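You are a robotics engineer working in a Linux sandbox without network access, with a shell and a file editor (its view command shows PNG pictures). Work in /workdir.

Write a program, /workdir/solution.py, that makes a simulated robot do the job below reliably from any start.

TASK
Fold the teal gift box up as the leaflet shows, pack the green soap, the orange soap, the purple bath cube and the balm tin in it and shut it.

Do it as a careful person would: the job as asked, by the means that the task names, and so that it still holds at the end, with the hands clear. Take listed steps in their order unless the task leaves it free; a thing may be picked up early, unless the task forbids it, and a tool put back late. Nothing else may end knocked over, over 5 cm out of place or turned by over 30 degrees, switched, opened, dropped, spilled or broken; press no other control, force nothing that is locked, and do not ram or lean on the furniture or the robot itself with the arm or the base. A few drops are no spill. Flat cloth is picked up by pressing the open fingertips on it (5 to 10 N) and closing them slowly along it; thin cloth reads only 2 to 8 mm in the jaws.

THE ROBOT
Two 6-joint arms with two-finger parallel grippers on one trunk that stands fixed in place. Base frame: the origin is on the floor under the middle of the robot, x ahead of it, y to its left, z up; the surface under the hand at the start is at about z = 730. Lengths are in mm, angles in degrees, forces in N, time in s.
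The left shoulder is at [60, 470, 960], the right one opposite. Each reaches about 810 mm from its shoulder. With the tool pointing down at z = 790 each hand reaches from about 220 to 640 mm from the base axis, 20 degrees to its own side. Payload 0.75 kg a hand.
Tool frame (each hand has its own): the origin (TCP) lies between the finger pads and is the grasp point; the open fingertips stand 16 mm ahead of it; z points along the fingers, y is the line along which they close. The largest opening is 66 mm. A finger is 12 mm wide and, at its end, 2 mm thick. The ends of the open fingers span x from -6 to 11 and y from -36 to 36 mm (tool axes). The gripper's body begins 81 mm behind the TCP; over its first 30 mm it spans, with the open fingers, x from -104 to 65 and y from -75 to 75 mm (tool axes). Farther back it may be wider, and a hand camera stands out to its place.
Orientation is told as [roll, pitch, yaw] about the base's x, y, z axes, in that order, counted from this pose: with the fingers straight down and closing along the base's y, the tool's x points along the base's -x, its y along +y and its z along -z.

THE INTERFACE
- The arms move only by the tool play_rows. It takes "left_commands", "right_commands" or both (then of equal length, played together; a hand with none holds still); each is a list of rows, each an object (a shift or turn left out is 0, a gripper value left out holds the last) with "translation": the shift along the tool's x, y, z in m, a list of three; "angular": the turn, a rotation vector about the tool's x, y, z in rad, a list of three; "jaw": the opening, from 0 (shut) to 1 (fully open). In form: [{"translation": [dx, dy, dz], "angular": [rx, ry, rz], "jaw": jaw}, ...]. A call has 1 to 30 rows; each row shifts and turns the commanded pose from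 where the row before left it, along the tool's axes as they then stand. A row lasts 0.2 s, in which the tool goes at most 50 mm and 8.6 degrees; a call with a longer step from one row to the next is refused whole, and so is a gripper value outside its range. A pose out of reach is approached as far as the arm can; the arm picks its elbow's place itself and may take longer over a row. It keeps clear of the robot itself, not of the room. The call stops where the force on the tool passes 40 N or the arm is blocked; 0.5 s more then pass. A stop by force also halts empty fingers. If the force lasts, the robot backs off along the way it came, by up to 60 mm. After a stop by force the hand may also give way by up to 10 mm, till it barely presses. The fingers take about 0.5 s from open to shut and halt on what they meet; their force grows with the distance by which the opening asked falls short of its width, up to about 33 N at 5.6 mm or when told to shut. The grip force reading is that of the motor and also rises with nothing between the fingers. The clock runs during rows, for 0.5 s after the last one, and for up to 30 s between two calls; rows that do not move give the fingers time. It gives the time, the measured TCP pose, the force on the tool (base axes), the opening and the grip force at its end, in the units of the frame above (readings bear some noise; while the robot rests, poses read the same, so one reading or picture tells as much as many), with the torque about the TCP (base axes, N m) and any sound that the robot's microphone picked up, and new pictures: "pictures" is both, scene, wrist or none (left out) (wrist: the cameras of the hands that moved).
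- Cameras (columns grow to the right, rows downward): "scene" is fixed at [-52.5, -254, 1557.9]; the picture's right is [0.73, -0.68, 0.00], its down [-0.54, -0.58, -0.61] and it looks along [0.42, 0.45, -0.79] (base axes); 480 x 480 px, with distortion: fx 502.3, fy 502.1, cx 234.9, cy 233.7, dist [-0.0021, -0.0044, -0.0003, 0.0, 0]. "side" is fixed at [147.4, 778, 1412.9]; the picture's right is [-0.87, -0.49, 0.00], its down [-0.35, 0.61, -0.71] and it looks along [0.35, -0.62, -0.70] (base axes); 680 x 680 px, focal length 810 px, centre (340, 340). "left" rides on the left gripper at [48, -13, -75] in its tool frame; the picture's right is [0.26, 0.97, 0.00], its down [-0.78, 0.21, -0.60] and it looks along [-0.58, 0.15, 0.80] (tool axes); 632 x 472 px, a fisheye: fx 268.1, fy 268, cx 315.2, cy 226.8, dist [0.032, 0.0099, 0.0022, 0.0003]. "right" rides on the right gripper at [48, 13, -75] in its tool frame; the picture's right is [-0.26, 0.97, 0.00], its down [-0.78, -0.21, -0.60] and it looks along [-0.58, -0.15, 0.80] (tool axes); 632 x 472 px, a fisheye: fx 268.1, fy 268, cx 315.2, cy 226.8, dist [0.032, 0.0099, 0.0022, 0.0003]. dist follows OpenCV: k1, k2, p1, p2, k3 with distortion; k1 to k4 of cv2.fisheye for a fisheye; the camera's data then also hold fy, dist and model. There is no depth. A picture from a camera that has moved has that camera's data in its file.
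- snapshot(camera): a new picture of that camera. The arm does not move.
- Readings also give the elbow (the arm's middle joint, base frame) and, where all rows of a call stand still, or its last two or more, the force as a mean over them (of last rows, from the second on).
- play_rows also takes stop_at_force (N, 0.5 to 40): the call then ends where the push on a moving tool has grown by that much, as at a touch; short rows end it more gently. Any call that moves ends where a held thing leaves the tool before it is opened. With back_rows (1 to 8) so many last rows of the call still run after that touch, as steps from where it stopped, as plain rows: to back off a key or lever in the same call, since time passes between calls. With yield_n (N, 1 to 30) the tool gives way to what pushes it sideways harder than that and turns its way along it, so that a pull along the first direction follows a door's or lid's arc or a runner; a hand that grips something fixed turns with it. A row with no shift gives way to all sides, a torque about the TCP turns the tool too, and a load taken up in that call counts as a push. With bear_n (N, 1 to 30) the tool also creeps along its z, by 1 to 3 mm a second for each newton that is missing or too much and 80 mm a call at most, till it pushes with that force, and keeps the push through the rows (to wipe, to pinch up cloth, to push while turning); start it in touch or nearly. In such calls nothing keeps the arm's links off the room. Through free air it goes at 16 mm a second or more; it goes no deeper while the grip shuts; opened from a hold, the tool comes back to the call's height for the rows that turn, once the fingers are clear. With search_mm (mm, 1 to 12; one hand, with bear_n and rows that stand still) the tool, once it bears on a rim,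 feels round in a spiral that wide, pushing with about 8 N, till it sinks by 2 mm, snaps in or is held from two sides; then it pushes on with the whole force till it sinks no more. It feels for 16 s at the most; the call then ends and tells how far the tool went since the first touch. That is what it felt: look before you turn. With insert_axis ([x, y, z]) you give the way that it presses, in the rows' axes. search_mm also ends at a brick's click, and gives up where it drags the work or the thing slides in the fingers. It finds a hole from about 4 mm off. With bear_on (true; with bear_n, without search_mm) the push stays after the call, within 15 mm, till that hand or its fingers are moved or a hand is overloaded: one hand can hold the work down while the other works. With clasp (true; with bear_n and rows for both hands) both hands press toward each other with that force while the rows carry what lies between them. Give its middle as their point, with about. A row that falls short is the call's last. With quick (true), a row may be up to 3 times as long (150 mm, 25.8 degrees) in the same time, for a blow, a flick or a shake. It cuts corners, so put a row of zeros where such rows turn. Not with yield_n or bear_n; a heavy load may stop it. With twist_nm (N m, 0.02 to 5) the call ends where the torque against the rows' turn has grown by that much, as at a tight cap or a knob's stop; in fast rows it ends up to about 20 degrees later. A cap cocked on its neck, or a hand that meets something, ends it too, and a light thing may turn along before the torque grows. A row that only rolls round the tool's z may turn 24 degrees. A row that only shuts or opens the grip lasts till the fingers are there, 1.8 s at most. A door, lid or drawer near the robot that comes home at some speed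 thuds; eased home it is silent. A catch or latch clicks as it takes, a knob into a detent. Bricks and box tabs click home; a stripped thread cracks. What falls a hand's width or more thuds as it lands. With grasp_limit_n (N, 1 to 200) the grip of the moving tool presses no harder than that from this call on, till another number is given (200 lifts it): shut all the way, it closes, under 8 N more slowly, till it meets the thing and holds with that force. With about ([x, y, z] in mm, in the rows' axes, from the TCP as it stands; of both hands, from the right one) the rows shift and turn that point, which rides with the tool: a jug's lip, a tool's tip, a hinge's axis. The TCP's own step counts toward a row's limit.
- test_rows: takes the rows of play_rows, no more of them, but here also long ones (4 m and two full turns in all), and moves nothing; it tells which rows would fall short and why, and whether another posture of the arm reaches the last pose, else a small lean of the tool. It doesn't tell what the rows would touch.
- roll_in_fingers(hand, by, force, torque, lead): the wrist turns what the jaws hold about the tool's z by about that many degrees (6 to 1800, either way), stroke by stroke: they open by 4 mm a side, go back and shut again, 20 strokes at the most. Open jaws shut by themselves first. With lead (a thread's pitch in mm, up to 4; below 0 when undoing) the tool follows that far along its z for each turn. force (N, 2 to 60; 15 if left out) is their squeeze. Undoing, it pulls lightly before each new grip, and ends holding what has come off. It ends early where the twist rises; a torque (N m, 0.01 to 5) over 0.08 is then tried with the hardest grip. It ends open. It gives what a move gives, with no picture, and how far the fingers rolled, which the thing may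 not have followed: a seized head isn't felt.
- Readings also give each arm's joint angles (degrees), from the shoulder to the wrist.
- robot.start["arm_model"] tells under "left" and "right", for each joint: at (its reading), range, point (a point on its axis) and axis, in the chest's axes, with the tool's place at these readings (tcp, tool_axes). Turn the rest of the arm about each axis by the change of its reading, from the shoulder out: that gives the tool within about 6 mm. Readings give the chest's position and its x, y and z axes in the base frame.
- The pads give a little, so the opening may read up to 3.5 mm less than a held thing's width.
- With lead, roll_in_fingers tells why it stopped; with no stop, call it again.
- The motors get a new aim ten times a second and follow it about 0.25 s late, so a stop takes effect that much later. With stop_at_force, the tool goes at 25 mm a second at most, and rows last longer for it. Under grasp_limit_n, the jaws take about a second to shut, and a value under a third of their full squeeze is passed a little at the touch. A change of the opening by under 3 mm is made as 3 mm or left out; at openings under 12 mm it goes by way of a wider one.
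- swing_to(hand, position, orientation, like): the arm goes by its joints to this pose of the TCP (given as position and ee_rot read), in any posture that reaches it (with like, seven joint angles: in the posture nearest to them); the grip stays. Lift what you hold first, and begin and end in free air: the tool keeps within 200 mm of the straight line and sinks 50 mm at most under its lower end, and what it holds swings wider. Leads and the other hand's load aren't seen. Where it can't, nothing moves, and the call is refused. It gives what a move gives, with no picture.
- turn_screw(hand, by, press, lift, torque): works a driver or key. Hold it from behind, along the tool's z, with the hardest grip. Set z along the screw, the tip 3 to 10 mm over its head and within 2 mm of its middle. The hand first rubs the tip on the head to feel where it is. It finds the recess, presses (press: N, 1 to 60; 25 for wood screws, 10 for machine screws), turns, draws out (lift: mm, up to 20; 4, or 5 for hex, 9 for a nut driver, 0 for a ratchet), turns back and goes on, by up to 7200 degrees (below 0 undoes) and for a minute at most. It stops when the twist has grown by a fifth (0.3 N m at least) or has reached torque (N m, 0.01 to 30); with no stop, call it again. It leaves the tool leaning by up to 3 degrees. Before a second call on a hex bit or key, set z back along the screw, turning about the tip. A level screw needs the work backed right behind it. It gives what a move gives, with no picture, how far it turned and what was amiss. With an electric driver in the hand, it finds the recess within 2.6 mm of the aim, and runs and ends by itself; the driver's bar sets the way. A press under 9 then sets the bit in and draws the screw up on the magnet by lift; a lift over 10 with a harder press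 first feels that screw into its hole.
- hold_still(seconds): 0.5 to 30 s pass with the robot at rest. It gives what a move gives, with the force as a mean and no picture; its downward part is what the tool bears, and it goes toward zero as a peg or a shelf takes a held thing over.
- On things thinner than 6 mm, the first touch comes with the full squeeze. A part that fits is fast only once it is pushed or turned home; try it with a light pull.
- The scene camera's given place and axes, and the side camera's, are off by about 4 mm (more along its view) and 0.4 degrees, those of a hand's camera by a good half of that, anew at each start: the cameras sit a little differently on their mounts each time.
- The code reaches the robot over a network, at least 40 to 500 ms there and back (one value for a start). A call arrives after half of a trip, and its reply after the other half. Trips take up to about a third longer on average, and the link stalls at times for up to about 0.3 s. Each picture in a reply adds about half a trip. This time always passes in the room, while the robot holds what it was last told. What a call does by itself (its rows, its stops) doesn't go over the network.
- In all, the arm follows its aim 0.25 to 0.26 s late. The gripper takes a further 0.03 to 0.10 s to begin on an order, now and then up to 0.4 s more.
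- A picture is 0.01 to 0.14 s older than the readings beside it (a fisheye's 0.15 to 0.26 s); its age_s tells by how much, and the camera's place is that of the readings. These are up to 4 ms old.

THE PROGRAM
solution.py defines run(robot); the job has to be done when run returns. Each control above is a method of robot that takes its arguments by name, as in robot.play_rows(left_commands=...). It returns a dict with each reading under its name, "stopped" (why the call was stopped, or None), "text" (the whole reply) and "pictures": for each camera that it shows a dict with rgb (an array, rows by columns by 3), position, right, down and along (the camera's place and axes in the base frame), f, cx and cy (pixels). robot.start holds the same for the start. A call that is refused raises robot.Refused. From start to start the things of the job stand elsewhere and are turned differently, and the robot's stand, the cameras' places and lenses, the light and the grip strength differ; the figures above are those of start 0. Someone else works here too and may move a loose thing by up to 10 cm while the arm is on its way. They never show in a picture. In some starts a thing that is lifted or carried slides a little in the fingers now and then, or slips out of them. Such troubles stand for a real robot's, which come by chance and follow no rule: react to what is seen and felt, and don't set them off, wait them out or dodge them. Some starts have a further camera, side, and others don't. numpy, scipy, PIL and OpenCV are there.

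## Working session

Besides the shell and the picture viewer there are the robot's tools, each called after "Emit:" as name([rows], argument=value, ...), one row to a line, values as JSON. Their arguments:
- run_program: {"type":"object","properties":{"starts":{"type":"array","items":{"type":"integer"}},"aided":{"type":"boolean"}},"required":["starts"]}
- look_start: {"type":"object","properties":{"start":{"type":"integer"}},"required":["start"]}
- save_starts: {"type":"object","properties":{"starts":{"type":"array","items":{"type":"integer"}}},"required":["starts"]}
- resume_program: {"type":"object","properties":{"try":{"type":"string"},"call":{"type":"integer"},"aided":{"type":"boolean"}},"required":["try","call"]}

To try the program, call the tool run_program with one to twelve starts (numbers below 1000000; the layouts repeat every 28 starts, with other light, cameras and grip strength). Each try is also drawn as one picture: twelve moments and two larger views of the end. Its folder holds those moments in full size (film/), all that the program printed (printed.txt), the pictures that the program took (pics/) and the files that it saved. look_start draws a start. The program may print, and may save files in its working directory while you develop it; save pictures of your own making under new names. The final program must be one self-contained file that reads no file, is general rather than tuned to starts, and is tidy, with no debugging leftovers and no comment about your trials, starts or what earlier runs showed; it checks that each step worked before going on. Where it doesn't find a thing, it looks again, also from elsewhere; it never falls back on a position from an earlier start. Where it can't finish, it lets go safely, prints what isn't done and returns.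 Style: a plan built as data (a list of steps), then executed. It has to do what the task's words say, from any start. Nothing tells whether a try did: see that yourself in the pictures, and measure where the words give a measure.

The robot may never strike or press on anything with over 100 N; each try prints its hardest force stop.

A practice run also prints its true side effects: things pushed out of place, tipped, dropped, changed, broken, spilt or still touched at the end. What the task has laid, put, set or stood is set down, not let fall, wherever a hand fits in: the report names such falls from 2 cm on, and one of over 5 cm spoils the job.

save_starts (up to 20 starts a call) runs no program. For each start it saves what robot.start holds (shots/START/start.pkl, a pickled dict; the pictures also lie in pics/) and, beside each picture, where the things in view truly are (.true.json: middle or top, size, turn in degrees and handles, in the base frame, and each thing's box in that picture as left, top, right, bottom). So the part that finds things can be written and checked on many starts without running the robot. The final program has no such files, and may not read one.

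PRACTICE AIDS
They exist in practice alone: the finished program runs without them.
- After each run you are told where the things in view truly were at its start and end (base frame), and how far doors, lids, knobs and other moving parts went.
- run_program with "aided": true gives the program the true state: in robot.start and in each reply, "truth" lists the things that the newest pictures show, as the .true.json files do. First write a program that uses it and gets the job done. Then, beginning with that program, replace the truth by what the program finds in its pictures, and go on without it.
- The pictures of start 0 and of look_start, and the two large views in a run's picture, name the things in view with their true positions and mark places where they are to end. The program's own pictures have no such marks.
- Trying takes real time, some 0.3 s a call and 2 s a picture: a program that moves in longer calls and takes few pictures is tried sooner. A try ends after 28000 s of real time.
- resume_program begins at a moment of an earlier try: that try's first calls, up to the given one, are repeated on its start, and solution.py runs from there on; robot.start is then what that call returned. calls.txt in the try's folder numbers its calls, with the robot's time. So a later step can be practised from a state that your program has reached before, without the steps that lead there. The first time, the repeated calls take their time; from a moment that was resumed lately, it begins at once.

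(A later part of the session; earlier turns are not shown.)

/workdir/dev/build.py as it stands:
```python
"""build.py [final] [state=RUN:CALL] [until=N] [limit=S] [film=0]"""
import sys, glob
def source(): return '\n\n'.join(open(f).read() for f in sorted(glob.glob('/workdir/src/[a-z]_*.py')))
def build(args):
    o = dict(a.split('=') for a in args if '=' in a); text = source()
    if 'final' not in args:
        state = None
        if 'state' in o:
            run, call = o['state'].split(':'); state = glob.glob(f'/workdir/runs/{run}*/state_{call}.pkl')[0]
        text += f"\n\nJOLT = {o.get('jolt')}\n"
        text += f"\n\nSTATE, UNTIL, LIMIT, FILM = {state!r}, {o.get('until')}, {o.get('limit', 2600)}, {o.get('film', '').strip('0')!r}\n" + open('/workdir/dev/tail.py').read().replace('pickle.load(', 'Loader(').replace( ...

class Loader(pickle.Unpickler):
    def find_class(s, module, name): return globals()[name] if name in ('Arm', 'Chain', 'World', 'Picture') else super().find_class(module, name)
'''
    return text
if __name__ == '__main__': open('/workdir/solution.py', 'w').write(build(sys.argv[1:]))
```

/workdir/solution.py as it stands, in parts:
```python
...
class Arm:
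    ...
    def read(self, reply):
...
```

```bash
cd /workdir && for s in 97 98 102 96; do grep -B11 -A5 "FAILED.*didn't shut" runs/079_start$s/trace.txt | grep -v "let_go\|park\|regain.*travel" | sed 's/rbe=[0-9/]* lbe=[0-9/]*//' | cut -c1-150 | tail -14; echo; done
```

```text
--
520 t1109 L make_room>inspect>travel:905 16 [-32 -60 158][0 0 1] e[0 0 0] F[ 9 -8 -2] w66.0
521 t1109    look l stand_up>make_room>inspect:1118 0.85   flap=30 rlw=96 llw=98 @427 175 -1 moved[0.4 0.4 0.1] err[ 7.7 -5.  -0.6]
522 t1114 L approach>approach>travel:905 14 [  0 253  50][0 0 0] e[0 1 2] F[2 0 4] w41.0
523 t1114    look l pinch>approach>approach:1136 0.86   flap=29 rlw=96 llw=98/94 @426 176 -0 moved[-0.9  1.   0.4] err[ 6.8 -4.  -0.2]
524 t1116 L stand_up>bend>pinch:1180 1 [  1 251  48][0 0 0] e[1 0 0] F[12 -1 -5] w41.0
525 t1118 L bend>pinch>settle:951 7 [ -1 252   6][0 0 0] e[-1  0 -1] F[2 0 5] w41.0
526 t1118    look l bend>pinch>settle:953 0.98   flap=29 rlw=96 llw=98/94 @426 176 -0 moved[0.2 0.1 0. ] err[ 6.9 -3.9 -0.2]
527 t1122 L stand_up>bend>pinch:1193 14 [ -1 225  30][0 0 0] e[-1  0 -1] F[-3  1 -4] w6.3
528 t1124 L stand_up>bend>pinch:1196 4 [ -1 224  40][0 1 0] e[-1 -1 -2] F[-1  1 -6] w6.2
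529 t1125 L stand_up>bend>pinch:1197 1 [  3 223  37][ 0 -1  0] e[ 3 -2  1] F[2 0 5] w6.2
530 t1126 L bend>pinch>grip_card:1154 1 [  2 223  35][0 0 0] e[ 2 -2  0] F[2 0 5] w6.2
530 t1126 FAILED Failed("the jaws didn't shut on the card") ['stand_up:1487', 'bend:1449', 'pinch:1198', 'grip_card:1156']
535 t1134    look l regain>inspect:1118 0.85   flap=35 rlw=96 llw=98/94 @427 150 -1 moved[  0.7 -26.3  -0.6] err[ 7.6 -3.1 -0.8]

--
484 t924    look l stand_up>inspect:1118 0.92   flap=19 rlw=95 llw=94/91 @430 175 -0 moved[ 0.5 -3.2 -0.1] err[ 5.4  0.8 -0.2]
484 t924 ## stand up the lid flap |  flap=19 rlw=95 llw=94/91 @430 175 -0
485 t928 L approach>approach>travel:905 10 [  2 252  42][0 0 0] e[2 1 1] F[2 0 5] w49.8
486 t928    look l pinch>approach>approach:1136 0.85   flap=19 rlw=95 llw=94/91 @430 175 -0 moved[-0.5  0.7  0. ] err[ 4.8  1.5 -0.2]
487 t929 L stand_up>bend>pinch:1180 1 [  0 252  40][0 0 0] e[ 0  0 -1] F[ 5 -1 -4] w49.8
488 t931 L bend>pinch>settle:951 6 [  0 252   4][0 0 0] e[1 0 0] F[ 2 -1  4] w49.8
489 t931    look l bend>pinch>settle:953 0.93   flap=19 rlw=95 llw=94/91 @430 176 -0 moved[0.1 0.1 0. ] err[ 4.9  1.6 -0.2]
490 t935 L stand_up>bend>pinch:1193 15 [  1 224  36][0 0 0] e[ 1 -1  1] F[-4  2 -3] w6.6
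491 t936 L stand_up>bend>pinch:1196 4 [  0 224  45][0 0 0] e[ 0 -1  0] F[-1  0 -7] w6.5
492 t937 L stand_up>bend>pinch:1197 1 [  1 223  41][0 0 0] e[ 1 -2  2] F[ 2 -1  4] w6.5
493 t938 L bend>pinch>grip_card:1154 1 [  1 223  41][0 0 0] e[ 1 -2  2] F[ 2 -1  5] w6.5
493 t938 FAILED Failed("the jaws didn't shut on the card") ['stand_up:1487', 'bend:1449', 'pinch:1198', 'grip_card:1156']
498 t946    look l regain>inspect:1118 0.91   flap=26/30~3 rlw=95 llw=94/91 @431 146 -0 moved[  0.8 -29.9  -0. ] err[ 5.7  0.7 -0.2]

470 t1007    look l stand_up>inspect:1118 0.87   flap=19/23~3 rlw=93 llw=94 @432 168 5 moved[-1.5  1.8  0. ] err[ 3.3 -2.5 -0.3]
470 t1007 ## stand up the lid flap |  flap=19/23~3 rlw=93 llw=94 @432 168 5
471 t1010 L approach>approach>travel:905 8 [  1 254  41][0 0 0] e[1 2 0] F[2 0 4] w50.0
472 t1010    look l pinch>approach>approach:1136 0.96   flap=21/23 rlw=93 llw=94 @431 167 5 moved[-0.8 -0.8  0. ] err[ 2.4 -3.3 -0.3]
473 t1012 L stand_up>bend>pinch:1180 1 [ -1 252  42][0 0 0] e[-1  2 -1] F[ 9 -2 -6] w50.0
474 t1014 L bend>pinch>settle:951 6 [ -2 251   3][0 0 0] e[-2  0 -1] F[-2  0  5] w50.0
475 t1014    look l bend>pinch>settle:953 0.90   flap=22 rlw=93 llw=94 @431 167 5 moved[0.1 0.2 0. ] err[ 2.5 -3.1 -0.3]
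476 t1019 L stand_up>bend>pinch:1193 15 [  1 225  34][0 0 0] e[1 0 1] F[-8  3  2] w6.3
477 t1020 L stand_up>bend>pinch:1196 4 [  2 224  44][0 0 0] e[ 2 -1  1] F[ 0 -1 -7] w6.1
478 t1021 L stand_up>bend>pinch:1197 1 [  3 224  40][ 0 -1  0] e[ 3 -1  3] F[3 0 5] w6.1
479 t1022 L bend>pinch>grip_card:1154 1 [  2 224  39][ 0 -1  0] e[ 2 -1  2] F[2 0 6] w6.1
479 t1022 FAILED Failed("the jaws didn't shut on the card") ['stand_up:1487', 'bend:1449', 'pinch:1198', 'grip_card:1156']
484 t1032    look l regain>inspect:1118 0.84   flap=32~4 rlw=93 llw=94 @439 139 5 moved[  7.1 -27.5  -0.1] err[ 4.6 -3.6 -0.3]

385 t795    look l stand_up>inspect:1118 0.91   rlw=95 llw=18 @416 179 1 moved[-0.2 -0.9 -0.3] err[ 5.7 -2.9  0.1]
385 t795 ## stand up the left lid wing |  rlw=95 llw=18 @416 179 1
386 t800 L approach>approach>travel:905 12 [-114  188   39][  0   0 -90] e[ 0  2 -1] F[ 2 -1  5] w50.0
387 t800    look l pinch>approach>approach:1136 0.91   rlw=95 llw=20 @416 179 1 moved[ 0.7  0.2 -0.3] err[ 6.4 -2.7 -0.2]
388 t801 L stand_up>bend>pinch:1180 1 [-114  187   40][  0   0 -90] e[ 0  0 -1] F[-7  2  2] w50.0
389 t803 L bend>pinch>settle:951 6 [-114  188    2][  0   0 -90] e[-1  1 -1] F[-1 -1  5] w50.0
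390 t803    look l bend>pinch>settle:953 0.87   rlw=95 llw=20 @417 179 1 moved[ 0.1 -0.1 -0. ] err[ 6.5 -2.8 -0.2]
391 t808 L stand_up>bend>pinch:1193 15 [-87 188  34][  0   0 -90] e[0 1 0] F[-8  1  3] w6.1
392 t809 L stand_up>bend>pinch:1196 4 [-87 188  44][  0   0 -90] e[1 2 0] F[  0  -1 -10] w5.9
393 t810 L stand_up>bend>pinch:1197 1 [-85 187  39][  0   0 -90] e[2 1 1] F[ 1 -2  6] w5.7
394 t811 L bend>pinch>grip_card:1154 1 [-85 187  39][  0   0 -90] e[2 1 1] F[ 2 -1  5] w5.7
394 t811 FAILED Failed("the jaws didn't shut on the card") ['stand_up:1487', 'bend:1449', 'pinch:1198', 'grip_card:1156']
399 t822    look l regain>inspect:1118 0.69   rlw=95 llw=33 @443 176 0 moved[26.2 -3.4 -0.7] err[ 9.7 -3.2  0.1]
```

```bash
cd /workdir && python3 dev/build.py final && python3 -m pyflakes solution.py 2>/dev/null; python3 -c "import ast;ast.parse(open('solution.py').read())" && wc -l solution.py && md5sum solution.py && grep -n "open(\|pickle\|truth" solution.py; cp solution.py dev/final_080.py; rm -rf dev/src_080; cp -r src dev/src_080
```

```text
2162 solution.py
735ea71c288c734ca2b1805749b62ebb  solution.py
```

Emit:
run_program(starts=[106,107,110,111,112,113,114,115,116,117,118,122])

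```text
start 106: the program ran to its end; ended at 1992 s after 1008 calls; force stops 0; side effects: none; picture: runs/080_start106/film.png
truly, at the start (base frame, mm): teal gift box middle [337.0, 117.0, 731.0], turned -84.0 degrees; green soap middle [249.0, -166.0, 748.0], turned 73.0 degrees; teal gift box inside top [338.0, 117.0, 732.0], turned -84.0 degrees; orange soap middle [359.0, -117.0, 748.0], turned 66.0 degrees; purple bath cube middle [281.0, -86.0, 749.0], turned 75.0 degrees; balm tin middle [328.0, -197.0, 747.0], turned 69.0 degrees; teal gift box right side middle [350.0, 0.0, 731.0], turned to -0.2 degrees (shut 90.0, open 0.0); teal gift box back wall middle [423.0, 126.0, 731.0], turned to -0.0 degrees (shut 90.0, open 0.0); teal gift box front wall middle [251.0, 108.0, 731.0], turned to 0.0 degrees (shut 90.0, open 0.0); teal gift box right back ear middle [435.0, 9.0, 731.0], turned to 0.0 degrees (shut 90.0, open 0.0); teal gift box right front ear middle [264.0, -9.0, 731.0], turned to -0.1 degrees (shut 90.0, open 0.0); teal gift box wall top middle [222.0, 104.0, 731.0], turned to 0.0 degrees (shut 90.0, open 0.0); teal gift box inner wall middle [193.0, 101.0, 731.0], turned to 0.0 degrees (shut 90.0, open 0.0); teal gift box left side middle [324.0, 234.0, 731.0], turned to -0.0 degrees (shut 90.0, open 0.0); teal gift box lid middle [506.0, 135.0, 731.0], turned to -0.0 degrees (shut 90.0, open 0.0); teal gift box right lid wing middle [520.0, 29.0, 731.0], turned to 0.0 degrees (shut 90.0, open 0.0)
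truly, at the end (base frame, mm): teal gift box middle [341.0, 184.0, 731.0], turned 0.0 degrees; green soap middle [311.0, 162.0, 741.0], turned 0.0 degrees; teal gift box inside top [341.0, 185.0, 732.0], turned 0.0 degrees; orange soap middle [369.0, 164.0, 741.0], turned 90.0 degrees; purple bath cube middle [308.0, 220.0, 741.0], turned -90.0 degrees; balm tin middle [368.0, 218.0, 741.0], turned -113.0 degrees; teal gift box wall top middle [341.0, 126.0, 785.0], turned to 88.9 degrees (shut 90.0, open 0.0); teal gift box left lid wing middle [253.0, 187.0, 763.0], turned to 89.1 degrees (shut 90.0, open 0.0); teal gift box left front ear middle [279.0, 126.0, 758.0], turned to 89.6 degrees (shut 90.0, open 0.0); teal gift box lid middle [341.0, 189.0, 783.0], turned to 93.7 degrees (shut 90.0, open 0.0); teal gift box left side middle [250.0, 184.0, 758.0], turned to 89.6 degrees (shut 90.0, open 0.0); teal gift box lid flap middle [341.0, 133.0, 759.0], turned to 86.2 degrees (shut 90.0, open 0.0); teal gift box inner wall middle [341.0, 129.0, 758.0], turned to 90.3 degrees (shut 90.0, open 0.0); teal gift box front wall middle [341.0, 124.0, 758.0], turned to 89.5 degrees (shut 90.0, open 0.0); teal gift box left back ear middle [279.0, 241.0, 758.0], turned to 89.5 degrees (shut 90.0, open 0.0); teal gift box back wall middle [341.0, 245.0, 758.0], turned to 87.8 degrees (shut 90.0, open 0.0)
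truly, parts that move: teal gift box right side turns from 90 (shut) to 0 (open) degrees: -0.2 at the start, -0.2 to 145 on the way, 89.7 at the end; teal gift box back wall turns from 90 (shut) to 0 (open) degrees: -0 at the start, -2.1 to 87.8 on the way, 87.8 at the end; teal gift box front wall turns from 90 (shut) to 0 (open) degrees: 0 at the start, -0.5 to 90.5 on the way, 89.5 at the end; teal gift box right back ear turns from 90 (shut) to 0 (open) degrees: 0 at the start, -8.8 to 149.6 on the way, 89.5 at the end; teal gift box right front ear turns from 90 (shut) to 0 (open) degrees: -0.1 at the start, -8.5 to 150 on the way, 89.6 at the end; teal gift box wall top turns from 90 (shut) to 0 (open) degrees: 0 at the start, -2.5 to 90.4 on the way, 88.9 at the end; teal gift box inner wall turns from 90 (shut) to 0 (open) degrees: 0 at the start, 0 to 134.4 on the way, 90.3 at the end; teal gift box left side turns from 90 (shut) to 0 (open) degrees: -0 at the start, -0 to 140.3 on the way, 89.6 at the end
The box is folded, packed and shut.

start 107: the program ran to its end; ended at 1650 s after 762 calls; force stops 0; side effects: none; picture: runs/080_start107/film.png
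truly, at the start (base frame, mm): teal gift box middle [371.0, 107.0, 731.0], turned -26.0 degrees; green soap middle [387.0, -264.0, 747.0], turned -167.0 degrees; teal gift box inside top [372.0, 108.0, 732.0], turned -26.0 degrees; orange soap middle [288.0, -195.0, 747.0], turned -174.0 degrees; purple bath cube middle [302.0, -278.0, 747.0], turned -165.0 degrees; balm tin middle [373.0, -181.0, 747.0], turned -171.0 degrees; teal gift box front wall middle [333.0, 29.0, 731.0], turned to -0.0 degrees (shut 90.0, open 0.0); teal gift box wall top middle [320.0, 2.0, 731.0], turned to 0.0 degrees (shut 90.0, open 0.0); teal gift box inner wall middle [308.0, -24.0, 731.0], turned to 0.0 degrees (shut 90.0, open 0.0); teal gift box left front ear middle [228.0, 81.0, 731.0], turned to -0.0 degrees (shut 90.0, open 0.0); teal gift box right front ear middle [439.0, -23.0, 731.0], turned to -0.0 degrees (shut 90.0, open 0.0); teal gift box left side middle [265.0, 159.0, 731.0], turned to -0.0 degrees (shut 90.0, open 0.0); teal gift box right side middle [477.0, 55.0, 731.0], turned to -0.0 degrees (shut 90.0, open 0.0); teal gift box back wall middle [410.0, 184.0, 731.0], turned to -0.0 degrees (shut 90.0, open 0.0); teal gift box left back ear middle [303.0, 236.0, 731.0], turned to 0.0 degrees (shut 90.0, open 0.0); teal gift box right back ear middle [515.0, 132.0, 731.0], turned to 0.0 degrees (shut 90.0, open 0.0)
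truly, at the end (base frame, mm): teal gift box middle [335.0, 187.0, 731.0], turned 1.0 degrees; green soap middle [306.0, 171.0, 741.0], turned 91.0 degrees; teal gift box inside top [335.0, 188.0, 732.0], turned 1.0 degrees; orange soap middle [365.0, 168.0, 741.0], turned 92.0 degrees; purple bath cube middle [304.0, 221.0, 741.0], turned 91.0 degrees; balm tin middle [364.0, 225.0, 741.0], turned 10.0 degrees; teal gift box wall top middle [337.0, 129.0, 785.0], turned to 89.0 degrees (shut 90.0, open 0.0); teal gift box lid middle [335.0, 192.0, 783.0], turned to 93.7 degrees (shut 90.0, open 0.0); teal gift box lid flap middle [336.0, 135.0, 759.0], turned to 86.2 degrees (shut 90.0, open 0.0); teal gift box inner wall middle [336.0, 132.0, 758.0], turned to 90.3 degrees (shut 90.0, open 0.0); teal gift box front wall middle [337.0, 127.0, 758.0], turned to 89.5 degrees (shut 90.0, open 0.0); teal gift box left lid wing middle [249.0, 187.0, 763.0], turned to 93.1 degrees (shut 90.0, open 0.0); teal gift box left side middle [244.0, 184.0, 758.0], turned to 89.6 degrees (shut 90.0, open 0.0); teal gift box left back ear middle [271.0, 242.0, 758.0], turned to 89.5 degrees (shut 90.0, open 0.0); teal gift box back wall middle [334.0, 247.0, 758.0], turned to 87.8 degrees (shut 90.0, open 0.0); teal gift box right lid wing middle [422.0, 192.0, 763.0], turned to 90.0 degrees (shut 90.0, open 0.0)
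truly, parts that move: teal gift box front wall turns from 90 (shut) to 0 (open) degrees: -0 at the start, -2.5 to 90.5 on the way, 89.5 at the end; teal gift box wall top turns from 90 (shut) to 0 (open) degrees: 0 at the start, -2.4 to 90.5 on the way, 89 at the end; teal gift box inner wall turns from 90 (shut) to 0 (open) degrees: 0 at the start, 0 to 135.2 on the way, 90.3 at the end; teal gift box left front ear turns from 90 (shut) to 0 (open) degrees: -0 at the start, -9.5 to 149.9 on the way, 89.6 at the end; teal gift box right front ear turns from 90 (shut) to 0 (open) degrees: -0 at the start, -13.1 to 147.9 on the way, 89.6 at the end; teal gift box left side turns from 90 (shut) to 0 (open) degrees: -0 at the start, -0 to 145.5 on the way, 89.6 at the end; teal gift box right side turns from 90 (shut) to 0 (open) degrees: -0 at the start, -0 to 147.2 on the way, 89.6 at the end; teal gift box back wall turns from 90 (shut) to 0 (open) degrees: -0 at the start, -2.6 to 90.3 on the way, 87.8 at the end
roll the front wall over and lock it: the right hand is held off its place
The box is folded, packed and shut.

start 110: the program ran to its end; ended at 1436 s after 722 calls; force stops 0; side effects: none; picture: runs/080_start110/film.png
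truly, at the start (base frame, mm): teal gift box middle [381.0, 109.0, 731.0], turned -23.0 degrees; green soap middle [463.0, -233.0, 747.0], turned 170.0 degrees; teal gift box inside top [381.0, 110.0, 732.0], turned -23.0 degrees; orange soap middle [399.0, -131.0, 747.0], turned 163.0 degrees; purple bath cube middle [379.0, -213.0, 747.0], turned 172.0 degrees; balm tin middle [483.0, -152.0, 747.0], turned 166.0 degrees; teal gift box front wall middle [347.0, 29.0, 731.0], turned to -0.0 degrees (shut 90.0, open 0.0); teal gift box wall top middle [335.0, 2.0, 731.0], turned to 0.0 degrees (shut 90.0, open 0.0); teal gift box inner wall middle [324.0, -24.0, 731.0], turned to 0.0 degrees (shut 90.0, open 0.0); teal gift box left front ear middle [238.0, 76.0, 731.0], turned to -0.0 degrees (shut 90.0, open 0.0); teal gift box right front ear middle [455.0, -17.0, 731.0], turned to -0.0 degrees (shut 90.0, open 0.0); teal gift box left side middle [272.0, 155.0, 731.0], turned to -0.0 degrees (shut 90.0, open 0.0); teal gift box right side middle [489.0, 63.0, 731.0], turned to -0.0 degrees (shut 90.0, open 0.0); teal gift box back wall middle [415.0, 189.0, 731.0], turned to -0.0 degrees (shut 90.0, open 0.0); bamboo soap board middle [431.0, -182.0, 734.0], turned 166.0 degrees; teal gift box left back ear middle [306.0, 234.0, 731.0], turned to 0.0 degrees (shut 90.0, open 0.0)
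truly, at the end (base frame, mm): teal gift box middle [344.0, 179.0, 731.0], turned 0.0 degrees; green soap middle [315.0, 165.0, 741.0], turned 89.0 degrees; teal gift box inside top [344.0, 180.0, 732.0], turned 0.0 degrees; teal gift box left lid wing middle [258.0, 182.0, 764.0], turned to 93.8 degrees (shut 90.0, open 0.0); teal gift box wall top middle [344.0, 122.0, 785.0], turned to 95.2 degrees (shut 90.0, open 0.0); teal gift box lid middle [344.0, 185.0, 784.0], turned to 92.9 degrees (shut 90.0, open 0.0); teal gift box left front ear middle [283.0, 122.0, 758.0], turned to 89.6 degrees (shut 90.0, open 0.0); teal gift box left side middle [253.0, 179.0, 758.0], turned to 90.0 degrees (shut 90.0, open 0.0); teal gift box lid flap middle [344.0, 128.0, 761.0], turned to 87.0 degrees (shut 90.0, open 0.0); teal gift box inner wall middle [344.0, 125.0, 758.0], turned to 84.0 degrees (shut 90.0, open 0.0); teal gift box front wall middle [344.0, 119.0, 758.0], turned to 89.5 degrees (shut 90.0, open 0.0); teal gift box left back ear middle [282.0, 237.0, 758.0], turned to 89.5 degrees (shut 90.0, open 0.0); teal gift box back wall middle [344.0, 240.0, 758.0], turned to 87.8 degrees (shut 90.0, open 0.0); teal gift box right side middle [435.0, 179.0, 758.0], turned to 89.8 degrees (shut 90.0, open 0.0); bamboo soap board middle [431.0, -182.0, 734.0], turned 166.0 degrees
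truly, parts that move: teal gift box front wall turns from 90 (shut) to 0 (open) degrees: -0 at the start, -3.8 to 90.6 on the way, 89.5 at the end; teal gift box wall top turns from 90 (shut) to 0 (open) degrees: 0 at the start, -2.9 to 98 on the way, 95.2 at the end; teal gift box inner wall turns from 90 (shut) to 0 (open) degrees: 0 at the start, 0 to 142.6 on the way, 84 at the end; teal gift box left front ear turns from 90 (shut) to 0 (open) degrees: -0 at the start, -6.8 to 149.1 on the way, 89.6 at the end; teal gift box right front ear turns from 90 (shut) to 0 (open) degrees: -0 at the start, -12.9 to 145.3 on the way, 89.6 at the end; teal gift box left side turns from 90 (shut) to 0 (open) degrees: -0 at the start, -0 to 144.1 on the way, 90 at the end; teal gift box right side turns from 90 (shut) to 0 (open) degrees: -0 at the start, -0 to 147.1 on the way, 89.8 at the end; teal gift box back wall turns from 90 (shut) to 0 (open) degrees: -0 at the start, -2.4 to 90.4 on the way, 87.8 at the end
The box is folded, packed and shut.

start 111: the program ran to its end; ended at 1487 s after 720 calls; force stops 0; side effects: none; picture: runs/080_start111/film.png
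truly, at the start (base frame, mm): teal gift box middle [478.0, 65.0, 731.0], turned -26.0 degrees; green soap middle [369.0, -301.0, 747.0], turned 91.0 degrees; teal gift box inside top [478.0, 66.0, 732.0], turned -26.0 degrees; orange soap middle [457.0, -219.0, 747.0], turned 84.0 degrees; purple bath cube middle [373.0, -215.0, 747.0], turned 93.0 degrees; balm tin middle [453.0, -305.0, 747.0], turned 87.0 degrees; bamboo soap board middle [413.0, -260.0, 734.0], turned 87.0 degrees; teal gift box left front ear middle [334.0, 38.0, 731.0], turned to -0.0 degrees (shut 90.0, open 0.0); teal gift box left side middle [371.0, 116.0, 731.0], turned to -0.0 degrees (shut 90.0, open 0.0); teal gift box wall top middle [428.0, -39.0, 731.0], turned to 0.0 degrees (shut 90.0, open 0.0); teal gift box inner wall middle [415.0, -65.0, 731.0], turned to 0.0 degrees (shut 90.0, open 0.0); teal gift box front wall middle [441.0, -13.0, 731.0], turned to -0.0 degrees (shut 90.0, open 0.0); teal gift box left back ear middle [409.0, 194.0, 731.0], turned to 0.0 degrees (shut 90.0, open 0.0); teal gift box back wall middle [515.0, 144.0, 731.0], turned to -0.0 degrees (shut 90.0, open 0.0); teal gift box right front ear middle [547.0, -63.0, 731.0], turned to -0.0 degrees (shut 90.0, open 0.0); teal gift box left lid wing middle [456.0, 268.0, 731.0], turned to 0.0 degrees (shut 90.0, open 0.0)
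truly, at the end (base frame, mm): teal gift box middle [337.0, 189.0, 731.0], turned 1.0 degrees; green soap middle [308.0, 168.0, 741.0], turned -92.0 degrees; teal gift box inside top [337.0, 190.0, 732.0], turned 1.0 degrees; purple bath cube middle [307.0, 226.0, 741.0], turned 1.0 degrees; balm tin middle [368.0, 226.0, 741.0], turned 147.0 degrees; teal gift box left lid wing middle [249.0, 190.0, 764.0], turned to 90.3 degrees (shut 90.0, open 0.0); teal gift box wall top middle [338.0, 131.0, 785.0], turned to 90.3 degrees (shut 90.0, open 0.0); teal gift box left side middle [246.0, 187.0, 758.0], turned to 90.1 degrees (shut 90.0, open 0.0); teal gift box left front ear middle [276.0, 131.0, 758.0], turned to 89.6 degrees (shut 90.0, open 0.0); teal gift box lid middle [337.0, 195.0, 784.0], turned to 93.4 degrees (shut 90.0, open 0.0); teal gift box lid flap middle [338.0, 138.0, 760.0], turned to 86.5 degrees (shut 90.0, open 0.0); teal gift box inner wall middle [338.0, 134.0, 758.0], turned to 88.9 degrees (shut 90.0, open 0.0); teal gift box front wall middle [338.0, 129.0, 758.0], turned to 89.5 degrees (shut 90.0, open 0.0); teal gift box left back ear middle [274.0, 245.0, 758.0], turned to 89.5 degrees (shut 90.0, open 0.0); teal gift box back wall middle [336.0, 250.0, 758.0], turned to 87.8 degrees (shut 90.0, open 0.0); teal gift box right lid wing middle [424.0, 193.0, 764.0], turned to 90.5 degrees (shut 90.0, open 0.0)
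truly, parts that move: teal gift box left front ear turns from 90 (shut) to 0 (open) degrees: -0 at the start, -10.1 to 150.9 on the way, 89.6 at the end; teal gift box left side turns from 90 (shut) to 0 (open) degrees: -0 at the start, -0 to 145.8 on the way, 90.1 at the end; teal gift box wall top turns from 90 (shut) to 0 (open) degrees: 0 at the start, -1.8 to 91.7 on the way, 90.3 at the end; teal gift box inner wall turns from 90 (shut) to 0 (open) degrees: 0 at the start, 0 to 136.6 on the way, 88.9 at the end; teal gift box front wall turns from 90 (shut) to 0 (open) degrees: -0 at the start, -1 to 90.5 on the way, 89.5 at the end; teal gift box left back ear turns from 90 (shut) to 0 (open) degrees: 0 at the start, -10.4 to 151.2 on the way, 89.5 at the end; teal gift box back wall turns from 90 (shut) to 0 (open) degrees: -0 at the start, -2.3 to 90.5 on the way, 87.8 at the end; teal gift box right front ear turns from 90 (shut) to 0 (open) degrees: -0 at the start, -12.3 to 149 on the way, 89.6 at the end
stand up the lid flap: the jaws didn't shut on the card
The box is folded, packed and shut.

start 112: the program ran to its end; ended at 2014 s after 854 calls; force stops 0; side effects: none; picture: runs/080_start112/film.png
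truly, at the start (base frame, mm): teal gift box middle [323.0, 251.0, 731.0], turned -116.0 degrees; green soap middle [340.0, -167.0, 747.0], turned 139.0 degrees; teal gift box inside top [324.0, 251.0, 732.0], turned -116.0 degrees; orange soap middle [339.0, -47.0, 747.0], turned 132.0 degrees; purple bath cube middle [279.0, -106.0, 747.0], turned 141.0 degrees; balm tin middle [399.0, -108.0, 747.0], turned 135.0 degrees; teal gift box back wall middle [401.0, 213.0, 731.0], turned to -0.0 degrees (shut 90.0, open 0.0); teal gift box right back ear middle [348.0, 108.0, 731.0], turned to 0.0 degrees (shut 90.0, open 0.0); teal gift box right side middle [271.0, 146.0, 731.0], turned to -0.0 degrees (shut 90.0, open 0.0); teal gift box lid middle [475.0, 176.0, 731.0], turned to -0.0 degrees (shut 90.0, open 0.0); teal gift box front wall middle [246.0, 290.0, 731.0], turned to -0.0 degrees (shut 90.0, open 0.0); teal gift box left back ear middle [453.0, 318.0, 731.0], turned to 0.0 degrees (shut 90.0, open 0.0); teal gift box right lid wing middle [430.0, 78.0, 731.0], turned to 0.0 degrees (shut 90.0, open 0.0); teal gift box left side middle [376.0, 357.0, 731.0], turned to -0.0 degrees (shut 90.0, open 0.0); teal gift box right front ear middle [193.0, 184.0, 731.0], turned to -0.0 degrees (shut 90.0, open 0.0); teal gift box wall top middle [219.0, 303.0, 731.0], turned to -0.0 degrees (shut 90.0, open 0.0)
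truly, at the end (base frame, mm): teal gift box middle [335.0, 181.0, 731.0], turned 0.0 degrees; green soap middle [305.0, 159.0, 741.0], turned -89.0 degrees; teal gift box inside top [335.0, 182.0, 732.0], turned 0.0 degrees; orange soap middle [364.0, 159.0, 741.0], turned 89.0 degrees; purple bath cube middle [304.0, 217.0, 741.0], turned -88.0 degrees; balm tin middle [365.0, 214.0, 741.0], turned -105.0 degrees; teal gift box wall top middle [336.0, 124.0, 785.0], turned to 91.9 degrees (shut 90.0, open 0.0); teal gift box left lid wing middle [249.0, 184.0, 763.0], turned to 92.2 degrees (shut 90.0, open 0.0); teal gift box left front ear middle [274.0, 124.0, 758.0], turned to 89.6 degrees (shut 90.0, open 0.0); teal gift box lid middle [335.0, 187.0, 783.0], turned to 93.9 degrees (shut 90.0, open 0.0); teal gift box left side middle [244.0, 181.0, 758.0], turned to 89.6 degrees (shut 90.0, open 0.0); teal gift box lid flap middle [336.0, 130.0, 759.0], turned to 86.0 degrees (shut 90.0, open 0.0); teal gift box inner wall middle [336.0, 126.0, 758.0], turned to 87.3 degrees (shut 90.0, open 0.0); teal gift box front wall middle [336.0, 121.0, 758.0], turned to 89.5 degrees (shut 90.0, open 0.0); teal gift box left back ear middle [273.0, 238.0, 758.0], turned to 89.5 degrees (shut 90.0, open 0.0); teal gift box back wall middle [335.0, 242.0, 758.0], turned to 87.9 degrees (shut 90.0, open 0.0)
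truly, parts that move: teal gift box back wall turns from 90 (shut) to 0 (open) degrees: -0 at the start, -2.2 to 90.5 on the way, 87.9 at the end; teal gift box right back ear turns from 90 (shut) to 0 (open) degrees: 0 at the start, -18.9 to 149.5 on the way, 89.5 at the end; teal gift box right side turns from 90 (shut) to 0 (open) degrees: -0 at the start, -0 to 146.1 on the way, 89.8 at the end; teal gift box lid turns from 90 (shut) to 0 (open) degrees: -0 at the start, -9.1 to 93.9 on the way, 93.9 at the end; teal gift box front wall turns from 90 (shut) to 0 (open) degrees: -0 at the start, -2.6 to 90.5 on the way, 89.5 at the end; teal gift box left back ear turns from 90 (shut) to 0 (open) degrees: 0 at the start, -9.6 to 151.8 on the way, 89.5 at the end; teal gift box right lid wing turns from 90 (shut) to 0 (open) degrees: 0 at the start, 0 to 158.9 on the way, 90 at the end; teal gift box left side turns from 90 (shut) to 0 (open) degrees: -0 at the start, -0 to 145.4 on the way, 89.6 at the end
roll the front wall over and lock it: the right hand is held off its place
The box is folded, packed and shut.

start 113: the program ran to its end; ended at 1468 s after 710 calls; force stops 0; side effects: none; picture: runs/080_start113/film.png
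truly, at the start (base frame, mm): teal gift box middle [393.0, 296.0, 731.0], turned -23.0 degrees; green soap middle [302.0, -111.0, 747.0], turned 78.0 degrees; teal gift box inside top [394.0, 297.0, 732.0], turned -23.0 degrees; orange soap middle [407.0, -52.0, 747.0], turned 71.0 degrees; purple bath cube middle [326.0, -28.0, 747.0], turned 80.0 degrees; balm tin middle [383.0, -134.0, 747.0], turned 74.0 degrees; teal gift box front wall middle [360.0, 216.0, 731.0], turned to -0.0 degrees (shut 90.0, open 0.0); teal gift box wall top middle [348.0, 189.0, 731.0], turned to 0.0 degrees (shut 90.0, open 0.0); teal gift box inner wall middle [337.0, 162.0, 731.0], turned to 0.0 degrees (shut 90.0, open 0.0); bamboo soap board middle [355.0, -81.0, 734.0], turned 74.0 degrees; teal gift box right front ear middle [468.0, 171.0, 731.0], turned to -0.0 degrees (shut 90.0, open 0.0); teal gift box left front ear middle [251.0, 262.0, 731.0], turned to -0.0 degrees (shut 90.0, open 0.0); teal gift box right side middle [502.0, 250.0, 731.0], turned to -0.0 degrees (shut 90.0, open 0.0); teal gift box left side middle [284.0, 342.0, 731.0], turned to -0.0 degrees (shut 90.0, open 0.0); teal gift box back wall middle [427.0, 376.0, 731.0], turned to -0.0 degrees (shut 90.0, open 0.0); teal gift box right back ear middle [535.0, 330.0, 731.0], turned to 0.0 degrees (shut 90.0, open 0.0)
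truly, at the end (base frame, mm): teal gift box middle [334.0, 180.0, 731.0], turned 0.0 degrees; green soap middle [304.0, 166.0, 741.0], turned -90.0 degrees; teal gift box inside top [334.0, 181.0, 732.0], turned 0.0 degrees; orange soap middle [361.0, 156.0, 741.0], turned 91.0 degrees; purple bath cube middle [300.0, 217.0, 741.0], turned -90.0 degrees; balm tin middle [363.0, 212.0, 741.0], turned 135.0 degrees; teal gift box left lid wing middle [247.0, 182.0, 763.0], turned to 91.3 degrees (shut 90.0, open 0.0); teal gift box wall top middle [334.0, 122.0, 785.0], turned to 94.5 degrees (shut 90.0, open 0.0); teal gift box left side middle [243.0, 179.0, 758.0], turned to 89.9 degrees (shut 90.0, open 0.0); teal gift box left front ear middle [272.0, 122.0, 758.0], turned to 89.6 degrees (shut 90.0, open 0.0); teal gift box lid middle [334.0, 185.0, 783.0], turned to 93.8 degrees (shut 90.0, open 0.0); teal gift box lid flap middle [334.0, 129.0, 759.0], turned to 86.1 degrees (shut 90.0, open 0.0); teal gift box inner wall middle [334.0, 125.0, 758.0], turned to 84.7 degrees (shut 90.0, open 0.0); teal gift box front wall middle [334.0, 120.0, 758.0], turned to 89.5 degrees (shut 90.0, open 0.0); teal gift box left back ear middle [271.0, 237.0, 758.0], turned to 89.5 degrees (shut 90.0, open 0.0); teal gift box back wall middle [333.0, 240.0, 758.0], turned to 87.9 degrees (shut 90.0, open 0.0)
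truly, parts that move: teal gift box front wall turns from 90 (shut) to 0 (open) degrees: -0 at the start, -2.6 to 90.5 on the way, 89.5 at the end; teal gift box wall top turns from 90 (shut) to 0 (open) degrees: 0 at the start, -2.4 to 98 on the way, 94.5 at the end; teal gift box inner wall turns from 90 (shut) to 0 (open) degrees: 0 at the start, 0 to 140.6 on the way, 84.7 at the end; teal gift box right front ear turns from 90 (shut) to 0 (open) degrees: -0 at the start, -10.5 to 146.5 on the way, 89.6 at the end; teal gift box left front ear turns from 90 (shut) to 0 (open) degrees: -0 at the start, -11.9 to 149.4 on the way, 89.6 at the end; teal gift box right side turns from 90 (shut) to 0 (open) degrees: -0 at the start, -0 to 142.9 on the way, 90.1 at the end; teal gift box left side turns from 90 (shut) to 0 (open) degrees: -0 at the start, -0 to 146.6 on the way, 89.9 at the end; teal gift box back wall turns from 90 (shut) to 0 (open) degrees: -0 at the start, -2.5 to 90.5 on the way, 87.9 at the end
pack the purple bath cube: the purple bath cube isn't where it was
The box is folded, packed and shut.

start 114: the program ran to its end; ended at 1534 s after 731 calls; force stops 0; side effects: none; picture: runs/080_start114/film.png
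truly, at the start (base frame, mm): teal gift box middle [374.0, 193.0, 731.0], turned 17.0 degrees; green soap middle [288.0, -146.0, 747.0], turned 74.0 degrees; teal gift box inside top [374.0, 194.0, 732.0], turned 17.0 degrees; orange soap middle [396.0, -94.0, 747.0], turned 67.0 degrees; purple bath cube middle [317.0, -65.0, 747.0], turned 76.0 degrees; balm tin middle [367.0, -175.0, 747.0], turned 70.0 degrees; bamboo soap board middle [342.0, -120.0, 734.0], turned 70.0 degrees; teal gift box left front ear middle [287.0, 76.0, 731.0], turned to -0.0 degrees (shut 90.0, open 0.0); teal gift box inner wall middle [417.0, 55.0, 731.0], turned to 0.0 degrees (shut 90.0, open 0.0); teal gift box left side middle [261.0, 159.0, 731.0], turned to -0.0 degrees (shut 90.0, open 0.0); teal gift box front wall middle [400.0, 110.0, 731.0], turned to -0.0 degrees (shut 90.0, open 0.0); teal gift box wall top middle [408.0, 82.0, 731.0], turned to 0.0 degrees (shut 90.0, open 0.0); teal gift box left back ear middle [237.0, 241.0, 731.0], turned to 0.0 degrees (shut 90.0, open 0.0); teal gift box back wall middle [349.0, 276.0, 731.0], turned to -0.0 degrees (shut 90.0, open 0.0); teal gift box right front ear middle [512.0, 145.0, 731.0], turned to -0.0 degrees (shut 90.0, open 0.0); teal gift box right side middle [487.0, 228.0, 731.0], turned to -0.0 degrees (shut 90.0, open 0.0)
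truly, at the end (base frame, mm): teal gift box middle [345.0, 178.0, 731.0], turned -1.0 degrees; green soap middle [311.0, 159.0, 741.0], turned -91.0 degrees; teal gift box inside top [345.0, 179.0, 732.0], turned -1.0 degrees; orange soap middle [371.0, 161.0, 741.0], turned -92.0 degrees; purple bath cube middle [309.0, 215.0, 741.0], turned -89.0 degrees; balm tin middle [376.0, 213.0, 741.0], turned 130.0 degrees; teal gift box wall top middle [344.0, 121.0, 785.0], turned to 90.6 degrees (shut 90.0, open 0.0); teal gift box left lid wing middle [257.0, 182.0, 763.0], turned to 90.3 degrees (shut 90.0, open 0.0); teal gift box left front ear middle [282.0, 121.0, 758.0], turned to 89.6 degrees (shut 90.0, open 0.0); teal gift box lid middle [345.0, 184.0, 783.0], turned to 93.8 degrees (shut 90.0, open 0.0); teal gift box left side middle [253.0, 179.0, 758.0], turned to 89.6 degrees (shut 90.0, open 0.0); teal gift box lid flap middle [344.0, 127.0, 759.0], turned to 86.0 degrees (shut 90.0, open 0.0); teal gift box inner wall middle [344.0, 123.0, 758.0], turned to 88.6 degrees (shut 90.0, open 0.0); teal gift box front wall middle [344.0, 118.0, 758.0], turned to 89.5 degrees (shut 90.0, open 0.0); teal gift box left back ear middle [283.0, 236.0, 758.0], turned to 89.5 degrees (shut 90.0, open 0.0); teal gift box back wall middle [345.0, 239.0, 758.0], turned to 87.9 degrees (shut 90.0, open 0.0)
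truly, parts that move: teal gift box left front ear turns from 90 (shut) to 0 (open) degrees: -0 at the start, -10.5 to 148.4 on the way, 89.6 at the end; teal gift box inner wall turns from 90 (shut) to 0 (open) degrees: 0 at the start, 0 to 134.8 on the way, 88.6 at the end; teal gift box left side turns from 90 (shut) to 0 (open) degrees: -0 at the start, -0 to 145.9 on the way, 89.6 at the end; teal gift box front wall turns from 90 (shut) to 0 (open) degrees: -0 at the start, -2.6 to 90.5 on the way, 89.5 at the end; teal gift box wall top turns from 90 (shut) to 0 (open) degrees: 0 at the start, -1.9 to 92.2 on the way, 90.6 at the end; teal gift box left back ear turns from 90 (shut) to 0 (open) degrees: 0 at the start, -10.7 to 152.3 on the way, 89.5 at the end; teal gift box back wall turns from 90 (shut) to 0 (open) degrees: -0 at the start, -2.4 to 90.5 on the way, 87.9 at the end; teal gift box right front ear turns from 90 (shut) to 0 (open) degrees: -0 at the start, -12.1 to 148.9 on the way, 89.6 at the end
The box is folded, packed and shut.

start 115: the program ran to its end; ended at 1430 s after 711 calls; force stops 1, the hardest at 40 N; side effects: none; picture: runs/080_start115/film.png
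truly, at the start (base frame, mm): teal gift box middle [521.0, 242.0, 731.0], turned -36.0 degrees; green soap middle [391.0, -132.0, 747.0], turned 86.0 degrees; teal gift box inside top [522.0, 243.0, 732.0], turned -36.0 degrees; orange soap middle [486.0, -58.0, 747.0], turned 79.0 degrees; purple bath cube middle [403.0, -47.0, 747.0], turned 88.0 degrees; balm tin middle [475.0, -143.0, 747.0], turned 82.0 degrees; bamboo soap board middle [439.0, -95.0, 734.0], turned 82.0 degrees; teal gift box inner wall middle [435.0, 125.0, 731.0], turned to 0.0 degrees (shut 90.0, open 0.0); teal gift box left front ear middle [375.0, 242.0, 731.0], turned to -0.0 degrees (shut 90.0, open 0.0); teal gift box wall top middle [453.0, 148.0, 731.0], turned to 0.0 degrees (shut 90.0, open 0.0); teal gift box front wall middle [470.0, 172.0, 731.0], turned to -0.0 degrees (shut 90.0, open 0.0); teal gift box right front ear middle [565.0, 103.0, 731.0], turned to -0.0 degrees (shut 90.0, open 0.0); teal gift box left side middle [426.0, 312.0, 731.0], turned to -0.0 degrees (shut 90.0, open 0.0)
truly, at the end (base frame, mm): teal gift box middle [339.0, 183.0, 731.0], turned 0.0 degrees; teal gift box inside top [339.0, 184.0, 732.0], turned 0.0 degrees; teal gift box wall top middle [339.0, 126.0, 785.0], turned to 94.5 degrees (shut 90.0, open 0.0); teal gift box left lid wing middle [252.0, 186.0, 763.0], turned to 92.7 degrees (shut 90.0, open 0.0); teal gift box left side middle [248.0, 182.0, 758.0], turned to 90.1 degrees (shut 90.0, open 0.0); teal gift box lid middle [339.0, 189.0, 783.0], turned to 94.3 degrees (shut 90.0, open 0.0); teal gift box lid flap middle [339.0, 132.0, 758.0], turned to 85.6 degrees (shut 90.0, open 0.0); teal gift box inner wall middle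 [339.0, 128.0, 758.0], turned to 84.7 degrees (shut 90.0, open 0.0); teal gift box front wall middle [339.0, 123.0, 758.0], turned to 89.5 degrees (shut 90.0, open 0.0); teal gift box left back ear middle [276.0, 240.0, 758.0], turned to 89.5 degrees (shut 90.0, open 0.0); teal gift box back wall middle [338.0, 244.0, 758.0], turned to 87.9 degrees (shut 90.0, open 0.0); teal gift box right lid wing middle [426.0, 187.0, 763.0], turned to 91.0 degrees (shut 90.0, open 0.0); teal gift box right side middle [430.0, 184.0, 758.0], turned to 90.0 degrees (shut 90.0, open 0.0); bamboo soap board middle [439.0, -95.0, 734.0], turned 82.0 degrees
truly, parts that move: teal gift box inner wall turns from 90 (shut) to 0 (open) degrees: 0 at the start, 0 to 140.3 on the way, 84.7 at the end; teal gift box left front ear turns from 90 (shut) to 0 (open) degrees: -0 at the start, -9.8 to 151.3 on the way, 89.6 at the end; teal gift box wall top turns from 90 (shut) to 0 (open) degrees: 0 at the start, -2.3 to 96 on the way, 94.5 at the end; teal gift box front wall turns from 90 (shut) to 0 (open) degrees: -0 at the start, -2 to 90.5 on the way, 89.5 at the end; teal gift box right front ear turns from 90 (shut) to 0 (open) degrees: -0 at the start, -12.3 to 150.9 on the way, 89.6 at the end; teal gift box left side turns from 90 (shut) to 0 (open) degrees: -0 at the start, -0 to 145.7 on the way, 90.1 at the end; teal gift box left back ear turns from 90 (shut) to 0 (open) degrees: 0 at the start, -10.1 to 151.1 on the way, 89.5 at the end; teal gift box left lid wing turns from 90 (shut) to 0 (open) degrees: 0 at the start, 0 to 158.2 on the way, 92.7 at the end
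stand up the right lid wing: the left arm was stopped
The box is folded, packed and shut.

start 116: the program ran to its end; ended at 1727 s after 827 calls; force stops 0; side effects: none; picture: runs/080_start116/film.png
truly, at the start (base frame, mm): teal gift box middle [492.0, 203.0, 731.0], turned -32.0 degrees; green soap middle [445.0, -151.0, 747.0], turned 15.0 degrees; teal gift box inside top [493.0, 204.0, 732.0], turned -32.0 degrees; orange soap middle [545.0, -216.0, 747.0], turned 8.0 degrees; purple bath cube middle [529.0, -134.0, 747.0], turned 17.0 degrees; balm tin middle [461.0, -233.0, 747.0], turned 11.0 degrees; bamboo soap board middle [495.0, -184.0, 734.0], turned 11.0 degrees; teal gift box left front ear middle [347.0, 191.0, 731.0], turned to -0.0 degrees (shut 90.0, open 0.0); teal gift box inner wall middle [416.0, 80.0, 731.0], turned to 0.0 degrees (shut 90.0, open 0.0); teal gift box wall top middle [432.0, 104.0, 731.0], turned to 0.0 degrees (shut 90.0, open 0.0); teal gift box front wall middle [447.0, 129.0, 731.0], turned to -0.0 degrees (shut 90.0, open 0.0); teal gift box left side middle [392.0, 265.0, 731.0], turned to -0.0 degrees (shut 90.0, open 0.0); teal gift box right front ear middle [547.0, 68.0, 731.0], turned to -0.0 degrees (shut 90.0, open 0.0); teal gift box left back ear middle [437.0, 338.0, 731.0], turned to 0.0 degrees (shut 90.0, open 0.0)
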